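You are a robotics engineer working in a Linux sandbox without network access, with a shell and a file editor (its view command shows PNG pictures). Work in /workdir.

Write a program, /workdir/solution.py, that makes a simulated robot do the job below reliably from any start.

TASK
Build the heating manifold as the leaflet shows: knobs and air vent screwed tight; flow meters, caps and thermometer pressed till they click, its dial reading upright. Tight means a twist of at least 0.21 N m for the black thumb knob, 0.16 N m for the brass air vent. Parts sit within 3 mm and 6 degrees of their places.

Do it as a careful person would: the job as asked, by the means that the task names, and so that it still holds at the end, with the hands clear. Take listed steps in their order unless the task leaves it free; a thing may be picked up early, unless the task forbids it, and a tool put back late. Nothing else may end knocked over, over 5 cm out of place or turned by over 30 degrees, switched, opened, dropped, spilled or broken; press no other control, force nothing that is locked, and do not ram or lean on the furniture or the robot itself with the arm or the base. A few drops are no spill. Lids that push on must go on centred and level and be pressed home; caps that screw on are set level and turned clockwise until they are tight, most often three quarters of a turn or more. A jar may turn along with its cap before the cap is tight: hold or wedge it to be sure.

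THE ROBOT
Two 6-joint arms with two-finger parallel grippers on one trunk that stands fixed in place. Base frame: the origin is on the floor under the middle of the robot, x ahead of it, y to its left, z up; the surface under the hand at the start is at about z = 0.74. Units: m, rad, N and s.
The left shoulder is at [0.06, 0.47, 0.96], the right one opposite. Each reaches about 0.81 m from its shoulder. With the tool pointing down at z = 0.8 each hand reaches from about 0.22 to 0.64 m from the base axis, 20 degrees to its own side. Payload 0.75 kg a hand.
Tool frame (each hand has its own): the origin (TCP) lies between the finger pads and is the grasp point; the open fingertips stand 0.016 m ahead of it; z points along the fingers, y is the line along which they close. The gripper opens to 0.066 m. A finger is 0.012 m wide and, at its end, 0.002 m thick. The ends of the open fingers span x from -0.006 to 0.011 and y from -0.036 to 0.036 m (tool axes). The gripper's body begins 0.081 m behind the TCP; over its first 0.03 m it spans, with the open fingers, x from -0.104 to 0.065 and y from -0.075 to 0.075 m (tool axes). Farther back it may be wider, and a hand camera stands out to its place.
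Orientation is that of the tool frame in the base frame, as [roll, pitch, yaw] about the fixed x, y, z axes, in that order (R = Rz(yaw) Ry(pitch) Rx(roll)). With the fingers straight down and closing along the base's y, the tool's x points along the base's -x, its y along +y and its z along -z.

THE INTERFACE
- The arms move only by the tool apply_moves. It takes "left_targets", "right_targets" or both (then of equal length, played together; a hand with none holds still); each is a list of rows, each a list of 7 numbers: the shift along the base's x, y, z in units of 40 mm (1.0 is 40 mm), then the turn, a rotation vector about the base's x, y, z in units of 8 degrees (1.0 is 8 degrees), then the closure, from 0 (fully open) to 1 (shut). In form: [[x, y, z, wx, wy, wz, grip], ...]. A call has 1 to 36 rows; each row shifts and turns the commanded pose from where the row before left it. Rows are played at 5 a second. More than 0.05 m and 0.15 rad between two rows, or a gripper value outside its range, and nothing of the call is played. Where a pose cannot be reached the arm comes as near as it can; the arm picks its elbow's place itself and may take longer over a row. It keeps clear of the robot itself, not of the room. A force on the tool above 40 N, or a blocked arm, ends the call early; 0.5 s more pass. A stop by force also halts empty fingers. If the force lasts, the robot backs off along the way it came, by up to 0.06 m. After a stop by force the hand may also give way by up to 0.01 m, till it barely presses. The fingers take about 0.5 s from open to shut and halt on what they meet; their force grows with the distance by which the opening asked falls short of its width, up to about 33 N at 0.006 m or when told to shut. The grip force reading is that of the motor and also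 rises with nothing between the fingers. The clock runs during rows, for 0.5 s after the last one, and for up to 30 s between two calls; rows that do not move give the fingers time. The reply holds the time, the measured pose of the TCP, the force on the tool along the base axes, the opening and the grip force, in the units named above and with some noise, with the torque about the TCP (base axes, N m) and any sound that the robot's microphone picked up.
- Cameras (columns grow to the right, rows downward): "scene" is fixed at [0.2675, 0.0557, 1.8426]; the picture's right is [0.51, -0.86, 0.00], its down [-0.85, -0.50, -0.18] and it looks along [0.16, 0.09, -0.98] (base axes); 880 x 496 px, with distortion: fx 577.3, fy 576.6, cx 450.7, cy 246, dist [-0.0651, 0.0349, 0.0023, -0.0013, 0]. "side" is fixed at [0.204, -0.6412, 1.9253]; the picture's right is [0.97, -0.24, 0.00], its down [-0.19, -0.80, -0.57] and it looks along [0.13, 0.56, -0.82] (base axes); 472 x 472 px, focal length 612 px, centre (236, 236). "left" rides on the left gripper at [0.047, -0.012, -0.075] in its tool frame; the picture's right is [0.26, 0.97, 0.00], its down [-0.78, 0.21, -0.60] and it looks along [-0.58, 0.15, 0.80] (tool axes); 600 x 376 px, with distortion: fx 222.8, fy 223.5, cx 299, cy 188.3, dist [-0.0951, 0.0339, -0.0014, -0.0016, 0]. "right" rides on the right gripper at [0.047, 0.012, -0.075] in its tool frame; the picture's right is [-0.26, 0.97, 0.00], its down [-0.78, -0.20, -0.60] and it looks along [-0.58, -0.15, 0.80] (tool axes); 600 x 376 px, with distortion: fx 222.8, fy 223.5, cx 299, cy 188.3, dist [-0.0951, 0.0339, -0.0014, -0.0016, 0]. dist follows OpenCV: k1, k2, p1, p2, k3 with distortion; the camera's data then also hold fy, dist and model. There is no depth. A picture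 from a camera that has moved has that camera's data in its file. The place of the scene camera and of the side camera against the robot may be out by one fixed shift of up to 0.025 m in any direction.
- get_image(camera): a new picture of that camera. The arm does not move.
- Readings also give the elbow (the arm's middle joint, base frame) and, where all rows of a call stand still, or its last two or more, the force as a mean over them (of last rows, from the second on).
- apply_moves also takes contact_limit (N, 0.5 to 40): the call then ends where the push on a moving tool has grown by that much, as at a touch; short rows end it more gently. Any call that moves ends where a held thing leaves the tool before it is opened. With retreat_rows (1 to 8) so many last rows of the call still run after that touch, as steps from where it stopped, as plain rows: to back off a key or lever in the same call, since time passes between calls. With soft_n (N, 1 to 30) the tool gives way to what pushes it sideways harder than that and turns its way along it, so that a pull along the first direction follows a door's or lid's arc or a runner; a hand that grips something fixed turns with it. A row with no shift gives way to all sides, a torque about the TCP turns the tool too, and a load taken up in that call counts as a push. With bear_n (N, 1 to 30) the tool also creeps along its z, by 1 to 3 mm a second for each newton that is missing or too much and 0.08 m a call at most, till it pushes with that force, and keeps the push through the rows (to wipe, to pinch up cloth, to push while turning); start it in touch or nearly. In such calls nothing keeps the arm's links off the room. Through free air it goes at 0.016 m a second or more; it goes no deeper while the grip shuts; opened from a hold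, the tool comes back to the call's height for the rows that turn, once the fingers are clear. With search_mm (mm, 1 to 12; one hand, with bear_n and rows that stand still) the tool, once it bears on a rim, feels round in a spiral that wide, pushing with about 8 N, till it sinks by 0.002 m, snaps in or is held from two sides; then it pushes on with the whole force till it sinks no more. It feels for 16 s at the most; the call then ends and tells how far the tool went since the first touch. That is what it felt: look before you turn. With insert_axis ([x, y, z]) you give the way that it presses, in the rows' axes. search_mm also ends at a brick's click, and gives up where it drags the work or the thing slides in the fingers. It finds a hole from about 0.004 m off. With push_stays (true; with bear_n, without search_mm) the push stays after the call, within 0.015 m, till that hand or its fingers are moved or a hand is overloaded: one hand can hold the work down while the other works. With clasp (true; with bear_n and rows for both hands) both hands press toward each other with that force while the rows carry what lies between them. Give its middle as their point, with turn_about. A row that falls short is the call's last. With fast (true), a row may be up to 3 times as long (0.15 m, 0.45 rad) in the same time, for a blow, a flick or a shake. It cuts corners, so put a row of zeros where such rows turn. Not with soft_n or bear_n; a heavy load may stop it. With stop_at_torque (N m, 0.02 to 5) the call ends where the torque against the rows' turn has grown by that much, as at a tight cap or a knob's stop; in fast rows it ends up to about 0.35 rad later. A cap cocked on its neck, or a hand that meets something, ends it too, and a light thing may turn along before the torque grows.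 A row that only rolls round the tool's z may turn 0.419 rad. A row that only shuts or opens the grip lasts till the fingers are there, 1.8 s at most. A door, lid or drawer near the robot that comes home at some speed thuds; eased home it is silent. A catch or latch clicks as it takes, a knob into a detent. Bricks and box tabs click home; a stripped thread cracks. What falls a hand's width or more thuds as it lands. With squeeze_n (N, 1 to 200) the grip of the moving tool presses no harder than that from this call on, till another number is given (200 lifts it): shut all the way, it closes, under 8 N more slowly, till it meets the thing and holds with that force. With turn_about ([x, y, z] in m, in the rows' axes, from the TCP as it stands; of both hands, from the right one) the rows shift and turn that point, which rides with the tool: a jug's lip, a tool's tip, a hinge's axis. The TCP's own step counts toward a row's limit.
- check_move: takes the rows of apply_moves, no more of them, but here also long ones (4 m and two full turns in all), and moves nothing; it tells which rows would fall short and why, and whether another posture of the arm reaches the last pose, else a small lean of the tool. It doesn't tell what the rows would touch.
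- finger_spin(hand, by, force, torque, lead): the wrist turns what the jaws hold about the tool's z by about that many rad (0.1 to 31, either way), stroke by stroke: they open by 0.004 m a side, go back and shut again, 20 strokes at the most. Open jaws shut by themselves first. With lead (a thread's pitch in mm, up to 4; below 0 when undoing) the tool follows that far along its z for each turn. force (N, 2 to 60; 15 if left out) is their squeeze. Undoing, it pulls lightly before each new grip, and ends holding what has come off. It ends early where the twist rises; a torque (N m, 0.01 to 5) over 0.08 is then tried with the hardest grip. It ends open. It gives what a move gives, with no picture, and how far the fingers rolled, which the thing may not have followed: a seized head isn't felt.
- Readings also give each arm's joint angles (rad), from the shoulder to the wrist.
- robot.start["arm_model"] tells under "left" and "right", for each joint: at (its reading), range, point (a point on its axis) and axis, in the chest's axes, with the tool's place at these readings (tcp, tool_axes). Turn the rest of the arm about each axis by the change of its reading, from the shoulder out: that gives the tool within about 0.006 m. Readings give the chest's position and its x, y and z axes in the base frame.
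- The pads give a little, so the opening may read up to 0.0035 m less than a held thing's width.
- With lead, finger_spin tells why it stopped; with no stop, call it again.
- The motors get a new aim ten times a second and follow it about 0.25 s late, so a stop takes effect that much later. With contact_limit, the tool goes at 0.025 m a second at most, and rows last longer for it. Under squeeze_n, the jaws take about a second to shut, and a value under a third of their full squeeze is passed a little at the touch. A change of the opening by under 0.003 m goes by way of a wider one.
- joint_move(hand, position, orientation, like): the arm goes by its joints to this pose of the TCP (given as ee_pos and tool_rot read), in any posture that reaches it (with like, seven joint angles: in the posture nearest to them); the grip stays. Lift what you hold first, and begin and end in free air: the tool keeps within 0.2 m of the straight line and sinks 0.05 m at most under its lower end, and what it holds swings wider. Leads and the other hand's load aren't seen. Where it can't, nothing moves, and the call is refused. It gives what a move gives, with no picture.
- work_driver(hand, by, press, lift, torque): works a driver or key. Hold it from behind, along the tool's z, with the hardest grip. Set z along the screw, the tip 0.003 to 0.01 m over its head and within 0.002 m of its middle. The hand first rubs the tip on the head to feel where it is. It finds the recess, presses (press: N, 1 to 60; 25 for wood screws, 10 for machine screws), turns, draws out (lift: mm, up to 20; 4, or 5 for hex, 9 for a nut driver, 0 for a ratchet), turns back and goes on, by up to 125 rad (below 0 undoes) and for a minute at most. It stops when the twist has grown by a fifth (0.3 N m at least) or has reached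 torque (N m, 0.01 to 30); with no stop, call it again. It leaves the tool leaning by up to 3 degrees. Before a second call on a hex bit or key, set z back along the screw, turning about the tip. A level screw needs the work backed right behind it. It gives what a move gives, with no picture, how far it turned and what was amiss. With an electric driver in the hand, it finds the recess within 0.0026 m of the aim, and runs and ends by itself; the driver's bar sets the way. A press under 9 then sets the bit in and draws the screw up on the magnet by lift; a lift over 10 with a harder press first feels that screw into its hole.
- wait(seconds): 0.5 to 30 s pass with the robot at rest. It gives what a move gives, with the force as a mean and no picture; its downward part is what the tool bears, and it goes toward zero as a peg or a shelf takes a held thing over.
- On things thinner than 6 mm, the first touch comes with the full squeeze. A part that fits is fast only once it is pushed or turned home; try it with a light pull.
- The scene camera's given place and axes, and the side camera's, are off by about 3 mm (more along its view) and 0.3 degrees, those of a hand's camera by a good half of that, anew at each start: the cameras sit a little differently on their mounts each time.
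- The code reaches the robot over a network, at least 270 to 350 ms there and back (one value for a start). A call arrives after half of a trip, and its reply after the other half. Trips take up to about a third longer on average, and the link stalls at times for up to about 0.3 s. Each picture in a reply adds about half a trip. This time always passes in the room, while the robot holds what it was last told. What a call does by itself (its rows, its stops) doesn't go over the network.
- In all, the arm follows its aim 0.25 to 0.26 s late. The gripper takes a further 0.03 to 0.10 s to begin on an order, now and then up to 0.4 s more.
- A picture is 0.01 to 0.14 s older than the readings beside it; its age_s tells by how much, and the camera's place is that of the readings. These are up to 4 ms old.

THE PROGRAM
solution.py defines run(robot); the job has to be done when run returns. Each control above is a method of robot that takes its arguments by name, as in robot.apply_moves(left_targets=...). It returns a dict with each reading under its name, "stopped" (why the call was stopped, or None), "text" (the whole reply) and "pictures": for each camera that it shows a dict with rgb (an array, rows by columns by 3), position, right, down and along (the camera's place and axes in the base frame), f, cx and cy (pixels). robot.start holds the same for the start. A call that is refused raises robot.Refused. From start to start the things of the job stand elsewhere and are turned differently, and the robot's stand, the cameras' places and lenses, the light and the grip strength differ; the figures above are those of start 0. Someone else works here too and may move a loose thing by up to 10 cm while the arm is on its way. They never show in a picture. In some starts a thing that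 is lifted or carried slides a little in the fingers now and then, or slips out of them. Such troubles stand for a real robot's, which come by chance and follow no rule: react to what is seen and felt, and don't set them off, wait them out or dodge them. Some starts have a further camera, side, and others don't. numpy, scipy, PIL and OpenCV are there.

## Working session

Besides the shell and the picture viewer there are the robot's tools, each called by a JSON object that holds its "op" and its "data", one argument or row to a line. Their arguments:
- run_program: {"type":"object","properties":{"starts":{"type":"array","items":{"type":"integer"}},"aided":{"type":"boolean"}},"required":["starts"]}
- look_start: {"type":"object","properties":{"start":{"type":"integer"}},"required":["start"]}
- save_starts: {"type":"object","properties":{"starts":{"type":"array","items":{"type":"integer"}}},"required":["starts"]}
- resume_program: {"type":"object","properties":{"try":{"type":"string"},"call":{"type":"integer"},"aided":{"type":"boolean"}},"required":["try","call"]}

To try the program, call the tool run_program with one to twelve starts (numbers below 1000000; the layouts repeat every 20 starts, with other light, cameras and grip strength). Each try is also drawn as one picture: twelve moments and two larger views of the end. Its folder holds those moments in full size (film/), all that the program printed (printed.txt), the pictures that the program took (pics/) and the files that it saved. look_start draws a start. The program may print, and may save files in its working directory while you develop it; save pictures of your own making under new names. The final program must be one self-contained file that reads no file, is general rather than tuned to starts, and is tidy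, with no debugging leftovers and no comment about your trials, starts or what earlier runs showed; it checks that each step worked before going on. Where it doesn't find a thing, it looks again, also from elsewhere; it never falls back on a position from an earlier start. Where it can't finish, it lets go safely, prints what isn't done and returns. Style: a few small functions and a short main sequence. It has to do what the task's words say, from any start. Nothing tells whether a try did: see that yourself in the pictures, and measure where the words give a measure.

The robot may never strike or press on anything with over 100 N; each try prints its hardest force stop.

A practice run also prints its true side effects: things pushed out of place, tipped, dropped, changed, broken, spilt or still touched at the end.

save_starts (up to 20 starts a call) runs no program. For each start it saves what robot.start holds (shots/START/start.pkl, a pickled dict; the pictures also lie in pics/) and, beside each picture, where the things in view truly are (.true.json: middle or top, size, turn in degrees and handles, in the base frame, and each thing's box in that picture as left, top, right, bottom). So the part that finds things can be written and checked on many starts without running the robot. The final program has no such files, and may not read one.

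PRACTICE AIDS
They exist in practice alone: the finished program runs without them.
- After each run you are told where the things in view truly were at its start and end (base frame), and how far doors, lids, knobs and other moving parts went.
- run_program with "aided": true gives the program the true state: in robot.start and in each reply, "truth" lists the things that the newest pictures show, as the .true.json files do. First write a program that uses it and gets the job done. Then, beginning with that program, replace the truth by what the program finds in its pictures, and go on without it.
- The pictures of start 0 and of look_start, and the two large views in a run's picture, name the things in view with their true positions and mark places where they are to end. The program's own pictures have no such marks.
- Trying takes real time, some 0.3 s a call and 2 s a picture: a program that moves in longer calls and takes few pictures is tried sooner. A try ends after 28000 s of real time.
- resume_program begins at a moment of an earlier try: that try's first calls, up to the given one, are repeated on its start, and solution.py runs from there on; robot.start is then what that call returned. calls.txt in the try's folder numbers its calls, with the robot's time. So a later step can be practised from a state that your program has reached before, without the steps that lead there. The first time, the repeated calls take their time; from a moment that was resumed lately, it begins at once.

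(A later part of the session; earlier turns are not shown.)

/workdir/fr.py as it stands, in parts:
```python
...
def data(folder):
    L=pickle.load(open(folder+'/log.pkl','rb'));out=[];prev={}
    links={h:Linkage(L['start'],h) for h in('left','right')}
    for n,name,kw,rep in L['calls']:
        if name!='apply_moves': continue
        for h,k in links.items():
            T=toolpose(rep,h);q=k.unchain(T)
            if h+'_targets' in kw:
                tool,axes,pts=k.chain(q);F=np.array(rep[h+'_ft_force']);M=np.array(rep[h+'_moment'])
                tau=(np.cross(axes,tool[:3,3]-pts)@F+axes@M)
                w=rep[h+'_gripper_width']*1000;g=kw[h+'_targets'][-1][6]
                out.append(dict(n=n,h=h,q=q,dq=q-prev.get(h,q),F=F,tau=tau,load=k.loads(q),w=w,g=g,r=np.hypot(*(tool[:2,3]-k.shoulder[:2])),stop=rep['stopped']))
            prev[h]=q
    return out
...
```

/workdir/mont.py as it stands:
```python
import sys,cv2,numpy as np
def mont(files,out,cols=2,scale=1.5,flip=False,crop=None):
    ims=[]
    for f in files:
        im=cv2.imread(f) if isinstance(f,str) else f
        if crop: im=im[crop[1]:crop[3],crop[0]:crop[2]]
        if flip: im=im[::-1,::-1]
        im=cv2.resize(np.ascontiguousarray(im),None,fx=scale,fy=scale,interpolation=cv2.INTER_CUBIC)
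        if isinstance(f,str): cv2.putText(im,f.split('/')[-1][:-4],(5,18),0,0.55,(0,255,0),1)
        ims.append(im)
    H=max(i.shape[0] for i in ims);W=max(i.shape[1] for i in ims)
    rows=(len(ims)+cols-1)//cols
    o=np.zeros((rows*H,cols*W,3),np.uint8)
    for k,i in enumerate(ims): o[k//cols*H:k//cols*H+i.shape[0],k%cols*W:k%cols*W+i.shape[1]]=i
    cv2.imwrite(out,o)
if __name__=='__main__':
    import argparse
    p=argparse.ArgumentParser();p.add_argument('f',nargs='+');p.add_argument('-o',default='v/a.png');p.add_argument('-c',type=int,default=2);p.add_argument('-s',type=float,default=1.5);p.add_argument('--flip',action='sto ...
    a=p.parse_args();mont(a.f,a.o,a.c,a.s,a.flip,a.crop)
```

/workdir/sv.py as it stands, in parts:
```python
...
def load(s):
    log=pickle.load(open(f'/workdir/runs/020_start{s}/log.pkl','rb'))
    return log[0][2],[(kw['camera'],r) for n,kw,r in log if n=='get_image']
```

{"op": "run_program", "data": {
  "starts": [160,161,165,167,168,169,170,171,173,178],
  "aided": true
}}

```text
start 160: the program ran to its end; ended at 3796 s after 1799 calls; force stops 0; side effects: none; picture: runs/026_start160/film.png
truly, at the start (base frame, m): red-banded supply bar middle [0.374, 0.113, 0.762], turned -92.0 degrees; blue-banded return bar middle [0.29, 0.049, 0.762], turned -86.0 degrees; clamp bridge middle [0.331, -0.21, 0.747], turned 17.0 degrees; clamp bridge middle [0.5, -0.119, 0.747], turned 98.0 degrees; brass valve insert middle [0.367, 0.492, 0.754], turned -83.0 degrees; brass valve insert middle [0.518, 0.265, 0.754], turned -8.0 degrees; brass valve insert middle [0.428, 0.056, 0.754], turned -10.0 degrees; brass valve insert middle [0.468, 0.516, 0.754], turned -95.0 degrees; black thumb knob middle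 [0.644, -0.203, 0.749], turned 107.0 degrees; black thumb knob middle [0.64, -0.092, 0.749], turned -36.0 degrees; flow meter middle [0.255, 0.349, 0.769], turned 24.0 degrees; blue valve cap middle [0.515, -0.217, 0.757], turned -168.0 degrees; flow meter middle [0.271, 0.276, 0.769], turned 14.0 degrees; blue valve cap middle [0.639, 0.044, 0.757], turned -170.0 degrees; flow meter middle [0.286, 0.43, 0.769], turned -91.0 degrees; blue valve cap middle [0.41, -0.175, 0.757], turned -148.0 degrees
truly, at the end (base frame, m): red-banded supply bar middle [0.556, 0.1, 0.786], turned -90.0 degrees; blue-banded return bar middle [0.482, 0.099, 0.786], turned -90.0 degrees; clamp bridge middle [0.526, -0.022, 0.794], turned 90.0 degrees; clamp bridge middle [0.526, 0.222, 0.794], turned -90.0 degrees; brass valve insert middle [0.489, 0.141, 0.809], turned -74.0 degrees; brass valve insert middle [0.538, 0.268, 0.751], turned -102.0 degrees; brass valve insert middle [0.489, 0.057, 0.809], turned -24.0 degrees; brass valve insert middle [0.525, 0.049, 0.762], turned 12.0 degrees; black thumb knob middle [0.526, 0.222, 0.811], turned 105.0 degrees; black thumb knob middle [0.526, -0.022, 0.811], turned -81.0 degrees; flow meter middle [0.563, 0.142, 0.824], turned 114.0 degrees; blue valve cap middle [0.515, -0.217, 0.757], turned -168.0 degrees; flow meter middle [0.563, 0.058, 0.824], turned 125.0 degrees; blue valve cap middle [0.427, 0.456, 0.757], turned 109.0 degrees; flow meter middle [0.563, 0.1, 0.824], turned -3.0 degrees; blue valve cap middle [0.387, 0.168, 0.757], turned 88.0 degrees
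Step 11, flow meter: stopped in row 10 (left hand): the held thing left the tool; the commanded pose is now the measured one
Step 15, insert: the insert slipped
Step 15, insert: the parts keep getting in the way
Step 15, insert: the parts keep getting in the way
Step 15, insert: the parts keep getting in the way
Step 15, insert: the parts keep getting in the way
Not done: insert, cap, cap, cap, cap, thermometer
calls 1799 clock 3796 real 2941 cpu 301 rss 323

start 161: the program ran to its end; ended at 5011 s after 2269 calls; force stops 1, the hardest at 40 N; side effects: none; picture: runs/026_start161/film.png
truly, at the start (base frame, m): red-banded supply bar middle [0.372, 0.01, 0.762], turned 92.0 degrees; blue-banded return bar middle [0.226, 0.042, 0.762], turned 88.0 degrees; clamp bridge middle [0.434, -0.171, 0.747], turned 106.0 degrees; clamp bridge middle [0.568, -0.112, 0.747], turned -17.0 degrees; brass valve insert middle [0.462, 0.216, 0.754], turned 88.0 degrees; brass valve insert middle [0.584, 0.334, 0.754], turned -177.0 degrees; brass valve insert middle [0.367, 0.18, 0.754], turned -12.0 degrees; brass valve insert middle [0.309, 0.182, 0.754], turned -111.0 degrees; black thumb knob middle [0.384, -0.318, 0.749], turned 87.0 degrees; black thumb knob middle [0.607, 0.031, 0.749], turned -157.0 degrees; flow meter middle [0.214, 0.266, 0.769], turned 23.0 degrees; blue valve cap middle [0.312, -0.167, 0.757], turned -35.0 degrees; flow meter middle [0.304, 0.091, 0.769], turned 135.0 degrees; blue valve cap middle [0.684, -0.187, 0.757], turned -162.0 degrees; flow meter middle [0.515, 0.413, 0.769], turned -92.0 degrees; blue valve cap middle [0.454, -0.262, 0.757], turned -171.0 degrees
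truly, at the end (base frame, m): red-banded supply bar middle [0.505, 0.051, 0.786], turned -90.0 degrees; blue-banded return bar middle [0.432, 0.05, 0.786], turned -90.0 degrees; clamp bridge middle [0.476, 0.171, 0.794], turned -94.0 degrees; clamp bridge middle [0.476, -0.071, 0.794], turned -94.0 degrees; brass valve insert middle [0.439, 0.092, 0.809], turned -121.0 degrees; brass valve insert middle [0.471, -0.015, 0.763], turned 138.0 degrees; brass valve insert middle [0.439, 0.008, 0.809], turned -171.0 degrees; brass valve insert middle [0.439, 0.049, 0.809], turned -40.0 degrees; black thumb knob middle [0.476, -0.072, 0.811], turned -2.0 degrees; black thumb knob middle [0.476, 0.172, 0.811], turned 138.0 degrees; flow meter middle [0.513, 0.093, 0.824], turned 143.0 degrees; blue valve cap middle [0.34, -0.008, 0.757], turned -21.0 degrees; flow meter middle [0.513, 0.135, 0.824], turned 163.0 degrees; blue valve cap middle [0.684, -0.187, 0.757], turned -162.0 degrees; flow meter middle [0.513, 0.009, 0.824], turned -32.0 degrees; blue valve cap middle [0.454, -0.262, 0.757], turned -171.0 degrees
Step 1, supply bar: stopped in row 3 (left hand): the force on the tool passed its limit at 40 N (the readings are from after the stop); the commanded pose is now the measured one
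Step 1, supply bar: the supply bar does not sit in its place
Step 1, supply bar: the fingers missed the supply bar
Step 1, supply bar: the fingers missed the supply bar
Step 12, insert: the insert does not sit in its place
Step 15, insert: the thermometer is not where it was
Step 15, insert: the parts keep getting in the way
Step 15, insert: the parts keep getting in the way
Step 15, insert: the parts keep getting in the way
Step 15, insert: the parts keep getting in the way
Not done: insert, cap, cap, cap, cap, thermometer
calls 2269 clock 5011 real 3834 cpu 509 rss 323

start 165: the program ran to its end; ended at 2679 s after 1243 calls; force stops 0; side effects: none; picture: runs/026_start165/film.png
truly, at the start (base frame, m): red-banded supply bar middle [0.335, 0.05, 0.762], turned -90.0 degrees; blue-banded return bar middle [0.257, -0.023, 0.762], turned 96.0 degrees; clamp bridge middle [0.383, -0.002, 0.747], turned -1.0 degrees; clamp bridge middle [0.235, -0.253, 0.747], turned 8.0 degrees; brass valve insert middle [0.42, 0.372, 0.754], turned 102.0 degrees; brass valve insert middle [0.23, 0.221, 0.754], turned -21.0 degrees; brass valve insert middle [0.608, 0.254, 0.754], turned -49.0 degrees; brass valve insert middle [0.432, 0.216, 0.754], turned -96.0 degrees; black thumb knob middle [0.671, -0.175, 0.749], turned -138.0 degrees; black thumb knob middle [0.437, -0.287, 0.749], turned -67.0 degrees; flow meter middle [0.59, 0.404, 0.769], turned 95.0 degrees; blue valve cap middle [0.439, -0.176, 0.757], turned 142.0 degrees; flow meter middle [0.538, 0.404, 0.75], turned 2.0 degrees; blue valve cap middle [0.317, -0.255, 0.757], turned -176.0 degrees; flow meter middle [0.224, 0.35, 0.769], turned -68.0 degrees; blue valve cap middle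 [0.602, 0.151, 0.757], turned 69.0 degrees
truly, at the end (base frame, m): red-banded supply bar middle [0.506, 0.05, 0.786], turned -90.0 degrees; blue-banded return bar middle [0.432, 0.05, 0.786], turned -90.0 degrees; clamp bridge middle [0.476, 0.172, 0.794], turned 90.0 degrees; clamp bridge middle [0.476, -0.072, 0.794], turned -90.0 degrees; brass valve insert middle [0.474, 0.055, 0.763], turned 59.0 degrees; brass valve insert middle [0.439, 0.092, 0.809], turned -40.0 degrees; brass valve insert middle [0.439, 0.134, 0.809], turned -58.0 degrees; black thumb knob middle [0.476, -0.072, 0.811], turned -154.0 degrees; black thumb knob middle [0.476, 0.172, 0.811], turned -81.0 degrees; flow meter middle [0.513, 0.008, 0.824], turned 27.0 degrees; blue valve cap middle [0.439, 0.008, 0.812], turned 171.0 degrees; flow meter middle [0.513, 0.134, 0.824], turned 152.0 degrees; blue valve cap middle [0.439, 0.134, 0.812], turned -16.0 degrees; flow meter middle [0.513, 0.092, 0.824], turned 22.0 degrees; blue valve cap middle [0.439, 0.092, 0.812], turned 90.0 degrees; flow meter middle [0.513, 0.05, 0.824], turned 179.0 degrees
Step 3, bridge: the bridge does not sit in its place
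Step 17, cap: the cap did not click
The manifold is built.
calls 1243 clock 2679 real 2077 cpu 96 rss 277

start 167: the program ran to its end; ended at 2516 s after 1140 calls; force stops 0; side effects: none; picture: runs/026_start167/film.png
truly, at the start (base frame, m): red-banded supply bar middle [0.345, 0.017, 0.762], turned -82.0 degrees; blue-banded return bar middle [0.241, -0.008, 0.762], turned -86.0 degrees; clamp bridge middle [0.476, -0.214, 0.747], turned -101.0 degrees; clamp bridge middle [0.323, -0.3, 0.747], turned -73.0 degrees; brass valve insert middle [0.271, 0.172, 0.754], turned 29.0 degrees; brass valve insert middle [0.606, 0.409, 0.754], turned 110.0 degrees; brass valve insert middle [0.594, 0.073, 0.754], turned -20.0 degrees; brass valve insert middle [0.536, 0.377, 0.754], turned 16.0 degrees; black thumb knob middle [0.66, -0.233, 0.749], turned 109.0 degrees; black thumb knob middle [0.262, -0.186, 0.749], turned 58.0 degrees; flow meter middle [0.219, 0.218, 0.769], turned 98.0 degrees; blue valve cap middle [0.575, -0.315, 0.757], turned 44.0 degrees; flow meter middle [0.629, 0.263, 0.769], turned -68.0 degrees; blue valve cap middle [0.327, -0.222, 0.757], turned -132.0 degrees; flow meter middle [0.29, 0.422, 0.769], turned -170.0 degrees; blue valve cap middle [0.685, -0.136, 0.757], turned -21.0 degrees
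truly, at the end (base frame, m): red-banded supply bar middle [0.506, 0.049, 0.786], turned -90.0 degrees; blue-banded return bar middle [0.431, 0.05, 0.786], turned -90.0 degrees; clamp bridge middle [0.476, 0.171, 0.801], turned -90.0 degrees; clamp bridge middle [0.476, -0.072, 0.794], turned 90.0 degrees; brass valve insert middle [0.439, 0.093, 0.809], turned 39.0 degrees; brass valve insert middle [0.439, 0.009, 0.809], turned 70.0 degrees; brass valve insert middle [0.439, 0.134, 0.809], turned 94.0 degrees; brass valve insert middle [0.439, 0.051, 0.809], turned -21.0 degrees; black thumb knob middle [0.476, 0.172, 0.811], turned 101.0 degrees; black thumb knob middle [0.476, -0.072, 0.811], turned -61.0 degrees; flow meter middle [0.513, 0.091, 0.824], turned -163.0 degrees; blue valve cap middle [0.439, 0.008, 0.812], turned 79.0 degrees; flow meter middle [0.513, 0.007, 0.824], turned -88.0 degrees; blue valve cap middle [0.439, 0.092, 0.812], turned 120.0 degrees; flow meter middle [0.513, 0.133, 0.824], turned -111.0 degrees; blue valve cap middle [0.439, 0.134, 0.812], turned 18.0 degrees
Step 2, return bar: the fingers missed the return bar
Step 3, bridge: stopped in row 1 (left hand): the held thing left the tool; the commanded pose is now the measured one
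The manifold is built.
calls 1140 clock 2516 real 1936 cpu 104 rss 309

start 168: the program ran to its end; ended at 2430 s after 1045 calls; force stops 0; side effects: none; picture: runs/026_start168/film.png
truly, at the start (base frame, m): red-banded supply bar middle [0.329, 0.072, 0.762], turned -90.0 degrees; blue-banded return bar middle [0.247, 0.051, 0.762], turned -93.0 degrees; clamp bridge middle [0.223, -0.217, 0.747], turned 175.0 degrees; clamp bridge middle [0.361, -0.24, 0.747], turned -27.0 degrees; brass valve insert middle [0.349, 0.419, 0.754], turned 175.0 degrees; brass valve insert middle [0.403, 0.424, 0.754], turned -29.0 degrees; brass valve insert middle [0.708, 0.256, 0.754], turned -25.0 degrees; brass valve insert middle [0.383, 0.041, 0.754], turned 158.0 degrees; black thumb knob middle [0.542, -0.308, 0.749], turned -164.0 degrees; black thumb knob middle [0.292, -0.174, 0.749], turned -5.0 degrees; flow meter middle [0.308, 0.481, 0.769], turned 169.0 degrees; blue valve cap middle [0.325, -0.12, 0.757], turned -62.0 degrees; flow meter middle [0.307, 0.414, 0.769], turned -156.0 degrees; blue valve cap middle [0.605, 0.024, 0.757], turned -154.0 degrees; flow meter middle [0.589, 0.163, 0.769], turned -44.0 degrees; blue valve cap middle [0.637, -0.161, 0.757], turned -179.0 degrees
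truly, at the end (base frame, m): red-banded supply bar middle [0.506, 0.051, 0.786], turned -90.0 degrees; blue-banded return bar middle [0.432, 0.05, 0.786], turned -90.0 degrees; clamp bridge middle [0.475, -0.072, 0.794], turned 89.0 degrees; clamp bridge middle [0.477, 0.172, 0.794], turned 89.0 degrees; brass valve insert middle [0.349, 0.419, 0.754], turned 175.0 degrees; brass valve insert middle [0.403, 0.424, 0.754], turned -29.0 degrees; brass valve insert middle [0.708, 0.256, 0.754], turned -25.0 degrees; brass valve insert middle [0.383, 0.041, 0.754], turned 158.0 degrees; black thumb knob middle [0.476, 0.172, 0.811], turned -153.0 degrees; black thumb knob middle [0.476, -0.072, 0.811], turned -108.0 degrees; flow meter middle [0.513, 0.009, 0.824], turned -25.0 degrees; blue valve cap middle [0.325, -0.12, 0.757], turned -62.0 degrees; flow meter middle [0.513, 0.093, 0.824], turned 124.0 degrees; blue valve cap middle [0.607, 0.288, 0.757], turned -83.0 degrees; flow meter middle [0.513, 0.051, 0.824], turned -44.0 degrees; blue valve cap middle [0.637, -0.161, 0.757], turned -179.0 degrees
Step 8, flow meter: the flow meter did not click
Step 11, flow meter: no flow meter in sight
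Step 11, flow meter: no flow meter in sight
Step 11, flow meter: no flow meter in sight
Step 11, flow meter: no flow meter in sight
Step 11, flow meter: no flow meter in sight
Not done: flow meter, insert, insert, insert, insert, cap, cap, cap, cap, thermometer
calls 1045 clock 2430 real 1814 cpu 138 rss 286

start 169: the program ran to its end; ended at 2320 s after 1070 calls; force stops 0; side effects: none; picture: runs/026_start169/film.png
truly, at the start (base frame, m): red-banded supply bar middle [0.348, 0.096, 0.762], turned -91.0 degrees; blue-banded return bar middle [0.26, 0.123, 0.762], turned -84.0 degrees; clamp bridge middle [0.515, -0.199, 0.747], turned 1.0 degrees; clamp bridge middle [0.621, -0.225, 0.747], turned 171.0 degrees; brass valve insert middle [0.319, 0.473, 0.754], turned -137.0 degrees; brass valve insert middle [0.579, 0.185, 0.754], turned 174.0 degrees; brass valve insert middle [0.207, 0.379, 0.754], turned 93.0 degrees; brass valve insert middle [0.616, 0.341, 0.754], turned -139.0 degrees; black thumb knob middle [0.358, -0.162, 0.749], turned 126.0 degrees; black thumb knob middle [0.605, -0.015, 0.749], turned 150.0 degrees; flow meter middle [0.374, 0.453, 0.769], turned 35.0 degrees; blue valve cap middle [0.314, -0.259, 0.757], turned 83.0 degrees; flow meter middle [0.595, 0.267, 0.769], turned 149.0 degrees; blue valve cap middle [0.442, -0.122, 0.757], turned -58.0 degrees; flow meter middle [0.212, 0.33, 0.769], turned -154.0 degrees; blue valve cap middle [0.569, -0.122, 0.757], turned 100.0 degrees
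truly, at the end (base frame, m): red-banded supply bar middle [0.505, 0.1, 0.786], turned -90.0 degrees; blue-banded return bar middle [0.431, 0.1, 0.786], turned -90.0 degrees; clamp bridge middle [0.476, 0.222, 0.794], turned 90.0 degrees; clamp bridge middle [0.475, -0.023, 0.794], turned 90.0 degrees; brass valve insert middle [0.439, 0.1, 0.809], turned -179.0 degrees; brass valve insert middle [0.439, 0.184, 0.809], turned -142.0 degrees; brass valve insert middle [0.438, 0.142, 0.809], turned 52.0 degrees; brass valve insert middle [0.439, 0.059, 0.809], turned 180.0 degrees; black thumb knob middle [0.476, 0.222, 0.811], turned -149.0 degrees; black thumb knob middle [0.476, -0.022, 0.811], turned 27.0 degrees; flow meter middle [0.513, 0.142, 0.824], turned 34.0 degrees; blue valve cap middle [0.439, 0.184, 0.812], turned 143.0 degrees; flow meter middle [0.513, 0.058, 0.824], turned 119.0 degrees; blue valve cap middle [0.439, 0.142, 0.812], turned -78.0 degrees; flow meter middle [0.513, 0.184, 0.824], turned -105.0 degrees; blue valve cap middle [0.439, 0.058, 0.812], turned 141.0 degrees
The manifold is built.
calls 1070 clock 2320 real 1802 cpu 74 rss 307

start 170: the program ran to its end; ended at 2940 s after 1358 calls; force stops 0; side effects: none; picture: runs/026_start170/film.png
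truly, at the start (base frame, m): red-banded supply bar middle [0.335, 0.05, 0.762], turned -90.0 degrees; blue-banded return bar middle [0.269, 0.051, 0.762], turned 92.0 degrees; clamp bridge middle [0.312, -0.232, 0.747], turned 2.0 degrees; clamp bridge middle [0.329, -0.129, 0.747], turned 104.0 degrees; brass valve insert middle [0.389, 0.133, 0.754], turned -128.0 degrees; brass valve insert middle [0.324, 0.455, 0.754], turned 49.0 degrees; brass valve insert middle [0.57, 0.193, 0.754], turned 148.0 degrees; brass valve insert middle [0.61, 0.252, 0.754], turned 126.0 degrees; black thumb knob middle [0.386, -0.186, 0.749], turned 23.0 degrees; black thumb knob middle [0.45, -0.143, 0.749], turned 3.0 degrees; flow meter middle [0.481, 0.426, 0.769], turned 29.0 degrees; blue valve cap middle [0.592, -0.008, 0.757], turned -1.0 degrees; flow meter middle [0.228, 0.407, 0.769], turned 124.0 degrees; blue valve cap middle [0.592, -0.315, 0.757], turned -171.0 degrees; flow meter middle [0.257, 0.4, 0.75], turned 170.0 degrees; blue valve cap middle [0.451, -0.199, 0.757], turned -180.0 degrees
truly, at the end (base frame, m): red-banded supply bar middle [0.505, 0.05, 0.786], turned -90.0 degrees; blue-banded return bar middle [0.432, 0.049, 0.786], turned -90.0 degrees; clamp bridge middle [0.476, -0.072, 0.794], turned -96.0 degrees; clamp bridge middle [0.476, 0.172, 0.794], turned -90.0 degrees; brass valve insert middle [0.471, 0.037, 0.762], turned -16.0 degrees; brass valve insert middle [0.44, 0.091, 0.809], turned 8.0 degrees; brass valve insert middle [0.44, 0.133, 0.809], turned 176.0 degrees; brass valve insert middle [0.439, 0.007, 0.809], turned 96.0 degrees; black thumb knob middle [0.476, 0.172, 0.811], turned 11.0 degrees; black thumb knob middle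 [0.476, -0.072, 0.811], turned -45.0 degrees; flow meter middle [0.513, 0.008, 0.824], turned -128.0 degrees; blue valve cap middle [0.439, 0.007, 0.812], turned 39.0 degrees; flow meter middle [0.513, 0.092, 0.824], turned -24.0 degrees; blue valve cap middle [0.439, 0.049, 0.812], turned -121.0 degrees; flow meter middle [0.513, 0.134, 0.824], turned -131.0 degrees; blue valve cap middle [0.439, 0.133, 0.812], turned 100.0 degrees
Step 2, return bar: the return bar does not sit in its place
Step 11, flow meter: the flow meter does not go in
The manifold is built.
calls 1358 clock 2940 real 2249 cpu 127 rss 326

start 171: the program ran to its end; ended at 2280 s after 912 calls; force stops 1, the hardest at 40 N; side effects: none; picture: runs/026_start171/film.png
truly, at the start (base frame, m): red-banded supply bar middle [0.327, 0.054, 0.762], turned -88.0 degrees; blue-banded return bar middle [0.242, 0.008, 0.762], turned -87.0 degrees; clamp bridge middle [0.276, -0.286, 0.747], turned -4.0 degrees; clamp bridge middle [0.424, -0.185, 0.747], turned 95.0 degrees; brass valve insert middle [0.609, 0.243, 0.754], turned -178.0 degrees; brass valve insert middle [0.318, 0.426, 0.754], turned -57.0 degrees; brass valve insert middle [0.258, 0.187, 0.754], turned -58.0 degrees; brass valve insert middle [0.607, 0.116, 0.754], turned 60.0 degrees; black thumb knob middle [0.586, -0.118, 0.749], turned 112.0 degrees; black thumb knob middle [0.529, -0.164, 0.749], turned 84.0 degrees; flow meter middle [0.372, 0.087, 0.761], turned -18.0 degrees; blue valve cap middle [0.496, -0.235, 0.757], turned 173.0 degrees; flow meter middle [0.497, 0.451, 0.769], turned 35.0 degrees; blue valve cap middle [0.606, -0.344, 0.757], turned 152.0 degrees; flow meter middle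 [0.5, 0.406, 0.769], turned -128.0 degrees; blue valve cap middle [0.441, -0.31, 0.757], turned 124.0 degrees
truly, at the end (base frame, m): red-banded supply bar middle [0.506, 0.05, 0.786], turned -90.0 degrees; blue-banded return bar middle [0.432, 0.05, 0.786], turned -90.0 degrees; clamp bridge middle [0.476, -0.073, 0.797], turned 94.0 degrees; clamp bridge middle [0.476, 0.172, 0.794], turned -88.0 degrees; brass valve insert middle [0.609, 0.243, 0.754], turned -178.0 degrees; brass valve insert middle [0.318, 0.426, 0.754], turned -57.0 degrees; brass valve insert middle [0.258, 0.187, 0.754], turned -58.0 degrees; brass valve insert middle [0.607, 0.116, 0.754], turned 60.0 degrees; black thumb knob middle [0.479, -0.021, 0.761], turned -66.0 degrees; black thumb knob middle [0.476, 0.172, 0.811], turned 95.0 degrees; flow meter middle [0.678, 0.244, 0.769], turned 135.0 degrees; blue valve cap middle [0.496, -0.235, 0.757], turned 173.0 degrees; flow meter middle [0.497, 0.451, 0.769], turned 35.0 degrees; blue valve cap middle [0.606, -0.344, 0.757], turned 152.0 degrees; flow meter middle [0.5, 0.406, 0.769], turned -128.0 degrees; blue valve cap middle [0.441, -0.31, 0.757], turned 124.0 degrees
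Step 2, return bar: the return bar is not where it was
Step 6, knob: the knob is off its thread
Step 6, knob: the knob does not get tight
Step 6, knob: the knob is off its thread
Step 6, knob: no knob in sight
Step 6, knob: no knob in sight
Not done: knob, vent, flow meter, flow meter, flow meter, flow meter, insert, insert, insert, insert, cap, cap, cap, cap, thermometer
calls 912 clock 2280 real 1884 cpu 143 rss 284

start 173: the program ran to its end; ended at 1115 s after 454 calls; force stops 1, the hardest at 40 N; side effects: none; picture: runs/026_start173/film.png
truly, at the start (base frame, m): red-banded supply bar middle [0.385, 0.078, 0.762], turned 102.0 degrees; blue-banded return bar middle [0.287, 0.055, 0.762], turned -88.0 degrees; clamp bridge middle [0.404, -0.159, 0.747], turned -149.0 degrees; clamp bridge middle [0.287, -0.191, 0.747], turned -17.0 degrees; brass valve insert middle [0.259, 0.305, 0.754], turned 137.0 degrees; brass valve insert middle [0.571, 0.395, 0.754], turned -13.0 degrees; brass valve insert middle [0.258, 0.237, 0.754], turned 28.0 degrees; brass valve insert middle [0.484, 0.265, 0.761], turned -90.0 degrees; black thumb knob middle [0.543, -0.209, 0.749], turned -85.0 degrees; black thumb knob middle [0.486, -0.152, 0.749], turned 71.0 degrees; flow meter middle [0.563, 0.213, 0.769], turned 56.0 degrees; blue valve cap middle [0.377, -0.258, 0.757], turned 107.0 degrees; flow meter middle [0.427, 0.414, 0.769], turned 71.0 degrees; blue valve cap middle [0.614, -0.166, 0.757], turned -152.0 degrees; flow meter middle [0.521, 0.448, 0.769], turned 6.0 degrees; blue valve cap middle [0.651, 0.029, 0.757], turned 52.0 degrees
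truly, at the end (base frame, m): red-banded supply bar middle [0.505, 0.075, 0.79], turned -117.0 degrees; blue-banded return bar middle [0.287, 0.055, 0.762], turned -88.0 degrees; clamp bridge middle [0.404, -0.159, 0.747], turned -149.0 degrees; clamp bridge middle [0.287, -0.191, 0.747], turned -17.0 degrees; brass valve insert middle [0.259, 0.305, 0.754], turned 137.0 degrees; brass valve insert middle [0.571, 0.395, 0.754], turned -13.0 degrees; brass valve insert middle [0.258, 0.237, 0.754], turned 28.0 degrees; brass valve insert middle [0.466, 0.497, 0.754], turned -78.0 degrees; black thumb knob middle [0.543, -0.209, 0.749], turned -85.0 degrees; black thumb knob middle [0.486, -0.152, 0.749], turned 71.0 degrees; flow meter middle [0.654, 0.375, 0.769], turned 77.0 degrees; blue valve cap middle [0.377, -0.258, 0.757], turned 107.0 degrees; flow meter middle [0.427, 0.414, 0.769], turned 71.0 degrees; blue valve cap middle [0.62, -0.206, 0.757], turned -161.0 degrees; flow meter middle [0.521, 0.448, 0.769], turned 6.0 degrees; blue valve cap middle [0.651, 0.029, 0.757], turned 52.0 degrees
Step 1, supply bar: the thermometer is not where it was
Step 1, supply bar: the fingers missed the thermometer
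Step 1, supply bar: the thermometer is not where it was
Step 1, supply bar: the flow meter is not where it was
Step 1, supply bar: stopped in row 6 (left hand): the force on the tool passed its limit at 40 N (the readings are from after the stop); the commanded pose is now the measured one
Not done: supply bar, return bar, bridge, bridge, knob, knob, vent, flow meter, flow meter, flow meter, flow meter, insert, insert, insert, insert, cap, cap, cap, cap, thermometer
calls 454 clock 1114 real 747 cpu 103 rss 233

start 178: the program ran to its end; ended at 1667 s after 857 calls; force stops 0; side effects: none; picture: runs/026_start178/film.png
truly, at the start (base frame, m): red-banded supply bar middle [0.422, -0.001, 0.762], turned 90.0 degrees; blue-banded return bar middle [0.306, 0.05, 0.762], turned -90.0 degrees; clamp bridge middle [0.275, -0.264, 0.747], turned 18.0 degrees; clamp bridge middle [0.481, -0.198, 0.747], turned 0.0 degrees; brass valve insert middle [0.262, 0.321, 0.754], turned -60.0 degrees; brass valve insert middle [0.616, 0.381, 0.754], turned -137.0 degrees; brass valve insert middle [0.367, 0.063, 0.754], turned 151.0 degrees; brass valve insert middle [0.675, 0.122, 0.754], turned -166.0 degrees; black thumb knob middle [0.535, -0.167, 0.749], turned 159.0 degrees; black thumb knob middle [0.658, -0.129, 0.749], turned 100.0 degrees; flow meter middle [0.255, 0.031, 0.769], turned 118.0 degrees; blue valve cap middle [0.341, -0.299, 0.757], turned 12.0 degrees; flow meter middle [0.42, 0.213, 0.769], turned 26.0 degrees; blue valve cap middle [0.7, -0.277, 0.757], turned -86.0 degrees; flow meter middle [0.466, 0.381, 0.769], turned 175.0 degrees; blue valve cap middle [0.595, -0.236, 0.757], turned 25.0 degrees
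truly, at the end (base frame, m): red-banded supply bar middle [0.406, -0.15, 0.762], turned 91.0 degrees; blue-banded return bar middle [0.306, 0.05, 0.762], turned -90.0 degrees; clamp bridge middle [0.275, -0.264, 0.747], turned 18.0 degrees; clamp bridge middle [0.481, -0.198, 0.747], turned 0.0 degrees; brass valve insert middle [0.262, 0.321, 0.754], turned -60.0 degrees; brass valve insert middle [0.616, 0.381, 0.754], turned -137.0 degrees; brass valve insert middle [0.367, 0.063, 0.754], turned 151.0 degrees; brass valve insert middle [0.337, -0.146, 0.754], turned 174.0 degrees; black thumb knob middle [0.535, -0.167, 0.749], turned 159.0 degrees; black thumb knob middle [0.658, -0.129, 0.749], turned 100.0 degrees; flow meter middle [0.255, 0.031, 0.769], turned 118.0 degrees; blue valve cap middle [0.341, -0.299, 0.757], turned 12.0 degrees; flow meter middle [0.42, 0.213, 0.769], turned 26.0 degrees; blue valve cap middle [0.7, -0.277, 0.757], turned -86.0 degrees; flow meter middle [0.466, 0.381, 0.769], turned 175.0 degrees; blue valve cap middle [0.595, -0.236, 0.757], turned 25.0 degrees
Step 1, supply bar: the parts keep getting in the way
Step 1, supply bar: the parts keep getting in the way
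Step 1, supply bar: the fingers missed the supply bar
Step 1, supply bar: the parts keep getting in the way
Step 1, supply bar: stopped in row 7 (right hand): the held thing left the tool; the commanded pose is now the measured one
Not done: supply bar, return bar, bridge, bridge, knob, knob, vent, flow meter, flow meter, flow meter, flow meter, insert, insert, insert, insert, cap, cap, cap, cap, thermometer
calls 857 clock 1667 real 1249 cpu 101 rss 249
```

```bash
cd /workdir && cat > tr.py <<'E'
# python3 tr.py 026_165 name [from to]: how the true places of things of that name change
import pickle,sys,glob,numpy as np
f=glob.glob('runs/'+sys.argv[1].replace('_','*start'))[0];L=pickle.load(open(f+'/log.pkl','rb'));a,b=(map(int,sys.argv[3:5]) if len(sys.argv)>3 else (0,1e9));seen=[]
for n,name,kw,r in L['calls']:
    now=[(t['centre'],t.get('yaw'),t.get('tilt')) for t in r.get('truth',[]) if sys.argv[2] in t['name']]
    for c,y,t in now:
        if not any(np.linalg.norm(np.subtract(c,s[0]))<0.0009 and abs((t or 0)-(s[2] or 0))<2 and abs((y or 0)-(s[1] or 0))<3 for s in seen):
            if a<=n<=b: print(n,'%.0f %.0f %.0f'%tuple(np.array(c)*1000),'y%s t%s'%(y,t),end=' | ')
            seen.append((c,y,t))
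print()
E
cat > ll <<'E'
#!/bin/sh
# ll RUN START from-call to-call [width]
awk -v a=$3 -v b=$4 '$1+0>=a && $1+0<=b' /workdir/runs/$1_start$2/log.txt | sed -E 's/^ *([0-9]+) +[0-9]+ +/\1 /; s/ +/ /g; s/-0\.0/0/g; s/\.0([] |)])/\1/g; s/\(0 0 0\|0 0 y0\)//; s/\|0 0 y/ y/g; s/; the commanded pose is now the measured one//; s/\(the readings are from after the stop\)//' | cut -c1-${5:-140}
E
chmod +x ll; grep -n "do_step 1[1-7]" runs/026_start165/log.txt runs/026_start170/log.txt
```

```text
runs/026_start165/log.txt:960: 874  1982 do_step 11
runs/026_start165/log.txt:994: 896  2020 do_step 12
runs/026_start165/log.txt:1028: 922  2063 do_step 13
runs/026_start165/log.txt:1062: 951  2113 do_step 14
runs/026_start165/log.txt:1096: 975  2150 do_step 15
runs/026_start165/log.txt:1130:1008  2213 do_step 16
runs/026_start165/log.txt:1202:1076  2370 do_step 16
runs/026_start165/log.txt:1235:1108  2423 do_step 17
runs/026_start170/log.txt:1104:1083  2453 do_step 11
runs/026_start170/log.txt:1138:1114  2502 do_step 12
runs/026_start170/log.txt:1172:1144  2549 do_step 13
runs/026_start170/log.txt:1206:1171  2596 do_step 14
runs/026_start170/log.txt:1240:1200  2642 do_step 15
runs/026_start170/log.txt:1287:1243  2719 do_step 16
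runs/026_start170/log.txt:1320:1265  2759 do_step 17
```

```bash
cd /workdir && ./ll 026 165 905 922; python3 tr.py 026_165 insert 905 1100; ./ll 026 170 1124 1144; python3 tr.py 026_170 insert 1124 1250
```

```text
906 fit#315 insert 0.66/0.87 [1 -1.2 -2.4|0.8 0.4 -0.1]
906 fit#316 insert 0.67/0.86 [0.9 -1.9 -3.8|1.5 2.2 2.5]
906 drop_off L True -> (425 45.7 798 y-0.2),(0 0 0 y30)
906 mount L insert@(0, 0, 31) (0 0 0 y30)
906 insert L insert@(0, 0, 31) (0 0 0 y30)
907 travel L (425 45.6 883.3|7.9 -7.7 y140.2) -> [-5.5 -0.3 4.6|-1.2 0.4 0.2]
907 offer L insert@(0, 0, 31) (0 0 0 y30)
908 lower L (425 45.7 795 y29.8) 35 -> 32.98 [-0.2 0.5 33|0.2 0.3 0.1]w17.7 F[ 8 -8 -1]
909 fit#317 insert 0.56/0.86 [2 -1 -0.4|-1.9 -3.5 0.3]
909 fit#318 insert 0.45/1.00 [-3.9 -1.1 -13.4|-21 -22.1 3.1]
909 fit#319 assembly 0.61/0.65 [1.3 -0.6 0.8|0.1 -1 0.3]
910 lower L (425.7 45 795.8|-1 -0.1 y30.1) 26 -> 21.58 [-2.6 1.9 21.6|0.3 0.1 -0.1]w17.7 F[-10 10 0]
911 fit#320 insert 0.59/0.89 [2 0.3 -2.1|1.8 -1 0]
911 fit#321 insert 0.49/0.94 [-12.4 5.6 3.2|13.4 29 1.5]
911 fit#322 assembly 0.60/0.60 [1.1 -0.7 1.3|0.1 -1 0.3]
911 -> (425.5 44.9 796.3|-1 -0.1 y30.1)
916 settle L (423.8 45.5 854.2|4.4 -7.5 y140.5) -> True [0.3 -0.3 0.9|-0.5 -0.3 -0.1]
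917 lower L (425.5 44.9 796.3|-1 -0.1 y30.1) 15 -> 18.31 [1.3 -2 18.3|0 -0.3 -0.5]w17.7 F[0 0 3]
918 lower L (425.5 44.9 796.3|-1 -0.1 y30.1) 6 -> 8.314 [1.8 -1.3 8.3|0 -0.2 -0.1]w17.7 F[ 5 -5 7]
919 lower L (425.5 44.9 796.3|-1 -0.1 y30.1) 3 -> 8.305 [1.9 -1.2 8.3|0 -0.1 0.2]w17.7 F[-3 3 7]
921 let_go L 42 -> 
921 check_seat L insert(425 45.7 798 y29.8) insert@(0, 0, 31)
922 fit#323 assembly 0.64/0.66 [1.4 -0.5 0.9|0 -0.8 0.2]
922 fit#324 insert 0.59/0.69 [0.1 0.8 -7.7|-3 0.3 0]
922 do_step 13
922 next_move 13 -> Move(0.1 insert(216.6 216.3 740.1|0.1 0 y0) L tilt0 w18 own)
922 pick Move(0.1 insert(216.6 216.3 740.1|0.1 0 y0) L tilt0 w18 own)
922 approach L insert(216.6 216.3 740.1|0.1 0 y0) (3.3 -1.2 33 y160) 42
905 417 374 802 y103.0 t0 | 907 443 53 858 y132.0 t1 | 908 437 53 843 y132.0 t1 | 910 434 54 833 y132.0 t3 | 912 436 51 835 y132.0 t3 | 913 435 50 833 y132.0 t3 | 914 434 53 833 y132.0 t4 | 915 434 52 833 y132.0 t4 | 917 436 50 832 y132.0 t3 | 918 436 51 822 y132.0 t4 | 920 474 55 763 y59.0 t180 | 929 229 221 754 y-21.0 t0 | 930 228 224 802 y-21.0 t1 | 931 228 224 803 y-21.0 t0 | 932 437 90 857 y-42.0 t1 | 933 437 94 847 y-41.0 t2 | 935 438 95 840 y-42.0 t4 | 937 437 94 836 y-42.0 t5 | 938 436 95 829 y-42.0 t4 | 939 436 95 865 y-42.0 t4 | 940 438 92 848 y-42.0 t4 | 941 437 95 833 y-42.0 t4 | 942 436 95 830 y-42.0 t4 | 943 436 94 868 y-42.0 t4 | 944 437 92 847 y-42.0 t5 | 945 437 94 834 y-42.0 t5 | 946 436 95 826 y-42.0 t4 | 947 437 94 821 y-42.0 t4 | 948 438 93 816 y-42.0 t5 | 949 439 92 809 y-40.0 t0 | 958 431 215 755 y-96.0 t1 | 959 429 217 802 y-96.0 t1 | 961 442 133 865 y-56.0 t4 | 962 437 135 845 y-56.0 t4 | 963 436 136 845 y-56.0 t4 | 964 437 136 838 y-56.0 t4 | 966 437 136 834 y-56.0 t4 | 967 437 137 833 y-56.0 t4 | 968 436 136 832 y-56.0 t4 | 970 436 137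 830 y-55.0 t4 | 971 438 135 821 y-56.0 t5 | 972 438 135 819 y-56.0 t5 | 973 439 134 809 y-58.0 t0 | 1002 439 9 810 y-82.0 t0 | 
1124 travel L (441.6 65.2 883.4|9.5 -7.6 y140.2) -> [-0.8 3.3 4.3|0.6 -0.9 0]
1124 offer L insert@(0, 0, 31) (0 0 0 y-40)
1125 lower L (442.1 65.3 795 y-39.8) 35 -> 36.08 [-0.7 0.5 36.1|0.2 1 -0.1]w18 F[ 0 -1 3]
1126 fit#369 insert 0.57/0.88 [2.7 -1.7 -2.3|-1.8 -2.5 0.2]
1126 fit#370 insert 0.61/0.89 [3.3 -2.1 -3.3|-1.8 -2 0.9]
1126 fit#371 assembly 0.58/0.67 [0.9 -0.7 1.7|-0.2 -0.7 0.3]
1127 lower L (442.6 64.7 796.7|-0.7 0.2 y-39.5) 26 -> 27.85 [0.5 -0.1 27.8|-1.1 -0.5 -0.2]w18 F[ 1 -1 3]
1128 fit#372 insert 0.57/0.88 [0.3 -0.2 -0.4|-0.2 0.2 0.2]
1128 fit#373 insert 0.56/0.87 [0.2 -0.3 -0.3|-0.3 0.5 1.4]
1128 fit#374 assembly 0.58/0.65 [0.8 -0.9 2|-0.3 -0.7 0.3]
1128 -> (442.5 64.5 796.9|-0.7 0.3 y-39.5)
1138 settle L (440 65.3 855.1|8 -6 y140.1) -> False [0.9 -1.3 2.7|-0.1 -0.2 -0.1]
1139 lower L (442.5 64.5 796.9|-0.7 0.3 y-39.5) 15 -> 12.91 [0.3 -0.4 12.9|-0.1 0.1 0.1]w18 F[-2 2 2]
1140 lower L (442.5 64.5 796.9|-0.7 0.3 y-39.5) 6 -> 8.474 [0.2 -1.2 8.5|-0.3 -0.1 0.1]w18 F[ 1 -1 3]
1141 lower L (442.5 64.5 796.9|-0.7 0.3 y-39.5) 3 -> 7.411 [0.8 -1.3 7.4|-0.5 -0.3 0.1]w18 F[ 0 -1 8]
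1143 let_go L 42 -> 
1143 check_seat L insert(442.1 65.3 798 y-39.8) insert@(0, 0, 31)
1144 fit#375 assembly 0.60/0.64 [0.8 -1 1.7|-0.2 -0.4 0.4]
1144 fit#376 insert 0.53/0.70 [0.2 1 -7.6|-3.1 0.1 0]
1144 do_step 13
1144 next_move 13 -> Move(0.1 insert(322.4 471.1 740.3|0 -0.3 y0) L tilt0 w18 own)
1144 pick Move(0.1 insert(322.4 471.1 740.3|0 -0.3 y0) L tilt0 w18 own)
1144 approach L insert(322.4 471.1 740.3|0 -0.3 y0) (3.5 0 33 y180) 42
1124 438 47 859 y-167.0 t2 | 1125 437 51 846 y-168.0 t1 | 1126 436 52 845 y-168.0 t1 | 1127 436 52 842 y-167.0 t1 | 1129 435 54 836 y-167.0 t1 | 1130 435 56 830 y-167.0 t1 | 1131 434 47 871 y-167.0 t0 | 1132 434 49 849 y-168.0 t1 | 1133 437 53 835 y-168.0 t1 | 1134 434 53 832 y-168.0 t1 | 1135 437 52 870 y-167.0 t1 | 1136 437 50 852 y-168.0 t0 | 1137 433 52 834 y-168.0 t1 | 1139 435 51 828 y-167.0 t1 | 1140 436 51 823 y-167.0 t0 | 1141 436 51 822 y-167.0 t0 | 1142 469 37 762 y-16.0 t90 | 1143 471 37 762 y-16.0 t90 | 1152 321 455 804 y49.0 t0 | 1154 441 95 857 y9.0 t1 | 1155 438 91 845 y9.0 t2 | 1157 438 92 842 y10.0 t4 | 1159 437 94 835 y10.0 t4 | 1160 437 92 831 y9.0 t5 | 1161 437 95 867 y9.0 t4 | 1162 436 91 846 y9.0 t4 | 1163 438 90 834 y9.0 t4 | 1164 437 93 833 y9.0 t4 | 1165 438 92 833 y9.0 t4 | 1166 439 90 831 y9.0 t5 | 1167 438 92 819 y9.0 t5 | 1168 438 91 817 y9.0 t5 | 1169 440 91 809 y8.0 t0 | 1183 566 186 755 y147.0 t0 | 1184 568 185 807 y147.0 t0 | 1186 443 132 871 y173.0 t3 | 1187 435 138 848 y174.0 t3 | 1189 435 136 836 y174.0 t3 | 1191 436 133 831 y174.0 t5 | 1192 437 135 831 y174.0 t5 | 1193 437 135 830 y174.0 t5 | 1194 437 134 830 y174.0 t5 | 1195 438 134 830 y174.0 t6 | 1196 438 134 820 y174.0 t6 | 1197 438 134 817 y174.0 t6 | 1198 440 133 809 y176.0 t0 | 
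```

```bash
cd /workdir && python3 lg.py 026_165 315 320 324 314 026_170 372 376 && cat src/c_vision.py | sed -n 60,200p
```

```text
        samples = self.logs[row, column]
        warmth = samples[:, 0] - samples[:, 2]
        bench = np.median(samples[warmth >= np.median(warmth)], axis=0)
        red, green, blue = cv2.split(self.logs - bench)
        cold, light = blue - red, (red + green + blue) / 3
        is_blue = ramp(cold, 0.58, 0.82) * ramp(-red, -0.35, -0.15)
        pale, bright = ramp(cold, 0.12, 0.3) * (1 - is_blue), ramp(light, 0.05, 0.35)
        return np.uint8(255 * np.array([
            is_blue, ramp(red - 1.3 * green + 0.3 * blue, 0.12, 0.28), ramp(1.8 * green - 0.8 * red - blue, 0.1, 0.24),
            pale * (0.7 + 0.3 * bright), pale * (0.3 + 0.7 * bright), pale * (1 - 0.6 * bright),
            ramp(light, 0.1, 0.3) * ramp(-cold, -0.1, 0.02)]))

    def slopes(self, low, high, mixes, blur):
        """Gradients (x + iy) of mixes of the colours within a window, scaled to the height of a step."""
        smooth = cv2.GaussianBlur(self.logs[low[1]:high[1], low[0]:high[0]], (0, 0), blur)
        mixed = [cv2.transform(smooth, mix[None] * 1.25 * np.hypot(blur, 0.9)) for mix in mixes]
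        return np.array([cv2.merge([cv2.Sobel(one, -1, dx, 1 - dx, ksize=1) for dx in (1, 0)]) for one in mixed]).view(np.complex64)


class Outline:
    """The edge points of a posed model that a view can see, and how they move with the pose."""

    def __init__(self, view, model, place, most=500):
        eye = apply(inverse(place), view.camera[:3, 3])
        sight = eye - model.points
        front_a, front_b = (sight * model.face_a).sum(1) > 0, (sight * model.face_b).sum(1) > 0
        index = np.flatnonzero((front_a != front_b) | (front_a & model.sharp))
        points = apply(place, model.points[index])
        pixels = view.project(points)
        along = view.project(points + model.spans[index] @ place[:3, :3].T) - pixels
        framed = ((pixels > 3) & (pixels < view.size - 4)).all(1)
        length = np.linalg.norm(along, axis=1) * framed
        self.stride = max(1.5, length.sum() / (2 * most))
        pick = np.flatnonzero(np.diff(np.floor(np.cumsum(length) / self.stride), prepend=0) > 0)
        pick = pick[~model.hides(model.points[index[pick]], eye)]
        seen = view.sees(points[pick])
        self.share = framed.mean() * seen.sum() / max(len(seen), 1)
        pick = pick[seen]
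        self.index, points, along = index[pick], points[pick], unit(along[pick])
        self.pixels = view.project(points)
        shifts = np.stack([view.project(points + 1e-5 * axis) - self.pixels for axis in np.eye(3)], -1) / 1e-5
        self.motion = np.concatenate([shifts, np.cross((points - place[:3, 3])[:, None], shifts)], -1)
        outward = np.cross(model.spans[self.index], sight[self.index])
        outward *= np.sign((outward * (model.face_a + model.face_b)[self.index]).sum(1))[:, None]
        normals = along[:, ::-1] * (1, -1)
        self.normals = normals * np.sign(np.einsum("ni,nij,nj->n", normals, shifts, outward @ place[:3, :3].T))[:, None]
        self.colour = model.colour[self.index]
        self.rim = (front_a != front_b)[self.index]
        self.weight = np.where(self.rim, 1.0, 0.4)

    def strength(self, view, steps, blur):
        """For each step of the pose, how much the picture looks like the outline's edges there."""
        motion, steps = np.float32(self.motion), np.float32(steps)
        column, row = (np.int32(np.clip(steps @ motion[:, k].T + np.float32(self.pixels[:, k] + 0.5), 0, int(view.size[k]) - 1))
                       for k in (0, 1))
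        low = np.maximum(np.array([column.min(), row.min()]) - 3 * blur, 0)
        colours, channel = np.unique(self.colour, return_inverse=True)
        slopes = view.slopes(low, np.array([column.max(), row.max()]) + 3 * blur, [np.full(3, 1 / 3), *CONTRAST[colours]], blur)
        cell, across = (row - int(low[1])) * slopes.shape[2] + column - int(low[0]), np.complex64(self.normals @ (1, -1j))
        shade = np.abs((slopes.take(cell) * across).real) * np.float32(np.where(self.rim, SHADING[self.colour], 1))
        colour = np.maximum(-(slopes.take(cell + np.int32(channel + 1) * slopes[0].size) * across).real, 0) * self.rim
        return np.tanh(1.5 * (colour + shade)) @ np.float32(self.weight / self.weight.sum())

    def profiles(self, view, offsets):
        """Edge strength, interpolated, at these distances along each point's normal."""
        grid = (self.pixels[:, None] + offsets[:, None] * self.normals[:, None]).astype(np.float32)
        rise = np.gradient(cv2.remap(view.logs, grid, None, cv2.INTER_CUBIC, borderMode=cv2.BORDER_REPLICATE), offsets, axis=1)
        rise = cv2.GaussianBlur(rise, (9, 1), 2)
        colour = np.maximum(-np.einsum("nsc,nc->ns", rise, CONTRAST[self.colour]), 0)
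        shade = np.abs(rise.mean(2))
        return 3 * np.where(self.rim[:, None], colour + SHADING[self.colour, None] * shade, shade)

    def offsets(self, view, reach):
        """For each point, the distance to the likeliest edge near it and that edge's weight."""
        steps = np.arange(-2 * reach - 1.5, 2 * reach + 1.6, 0.25)
        profile = self.profiles(view, steps)
        peaks = (profile >= np.roll(profile, 1, 1)) & (profile > np.roll(profile, -1, 1))
        peaks[:, [0, -1]] = False
        merit = peaks * np.tanh(1.5 * profile) * np.exp(-0.5 * (steps / reach) ** 2)
        best = np.clip(merit.argmax(1), 1, len(steps) - 2)
        before, at, after = (profile[np.arange(len(best)), best + k] for k in (-1, 0, 1))
        fine = np.clip(0.5 * (after - before) / np.maximum(2 * at - before - after, 1e-6), -0.5, 0.5)
        return steps[best] + 0.25 * fine, merit.max(1) * self.weight


class Fit:
    """A model's pose in a view: the score tells how well its edges show, the share how much of it is in sight."""

    def __init__(self, view, model, guess, prior):
        self.view, self.model, self.guess = view, model, guess
        self.place, self.prior = guess, prior + 1e-14 * np.eye(6)
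        self.score, self.share, self.information = 0.0, 0.0, np.zeros((6, 6))
        if self.search():
            self.polish()

    def search(self, draws=1500):
        """Draws poses from the prior and narrows down on the best of them, from blurred edges to sharp ones."""
        random = np.random.default_rng(0)
        root, stiffness = np.linalg.cholesky(self.prior), np.linalg.inv(self.prior)
        steps, centre = None, np.zeros(6)
        for _ in range(8):
            outline = Outline(self.view, self.model, nudged(self.guess, centre), 110)
            if len(outline.index) < 12:
                return False
            moves = outline.motion.reshape(-1, 6) / np.sqrt(len(outline.index))
            if steps is None:
                width = np.linalg.norm(moves @ root)
                blur = 4 if width > 14 else 2 if width > 5 else 1
                steps = 1.3 * random.standard_normal((draws * (4 if width > 14 else 1), 6)) @ root.T
                steps[0] = 0
            else:
                cloud = np.linalg.inv(stiffness + moves.T @ moves * 6 / blur ** 2)
                steps = np.vstack([steps, np.repeat(steps, 15, 0) + random.multivariate_normal(np.zeros(6), cloud, 15 * len(steps), method="cholesky")])
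            merit = outline.strength(self.view, steps - centre, blur) - 0.002 * (steps @ stiffness * steps).sum(1)
            steps = steps[np.argsort(-merit)[:30]]
            settled = np.linalg.norm(moves @ (steps[0] - centre)) < blur
            centre = steps[0]
            if settled and blur == 1:
                break
            blur = max(1, blur // 2) if settled else blur
        self.place = nudged(self.guess, centre)
        return True

    def polish(self):
        """Gauss-Newton steps on the distances to the nearest edges."""
        stiffness = np.linalg.inv(self.prior)
        for reach in (1.8, 1.3, 1.0, 0.8, 0.8):
            outline = Outline(self.view, self.model, self.place)
            if len(outline.index) < 12:
                return
            offsets, weights = outline.offsets(self.view, reach)
            slopes = np.einsum("ni,nij->nj", outline.normals, outline.motion)
            weighted = slopes.T * weights * min(1.0, outline.stride / 8) / 0.5 ** 2
            self.information = weighted @ slopes
            pull = weighted @ offsets - stiffness @ difference(self.place, self.guess)
            self.place = nudged(self.place, np.linalg.solve(self.information + stiffness, pull))
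        self.score = weights.sum() / outline.weight.sum()
        self.share = outline.share
```

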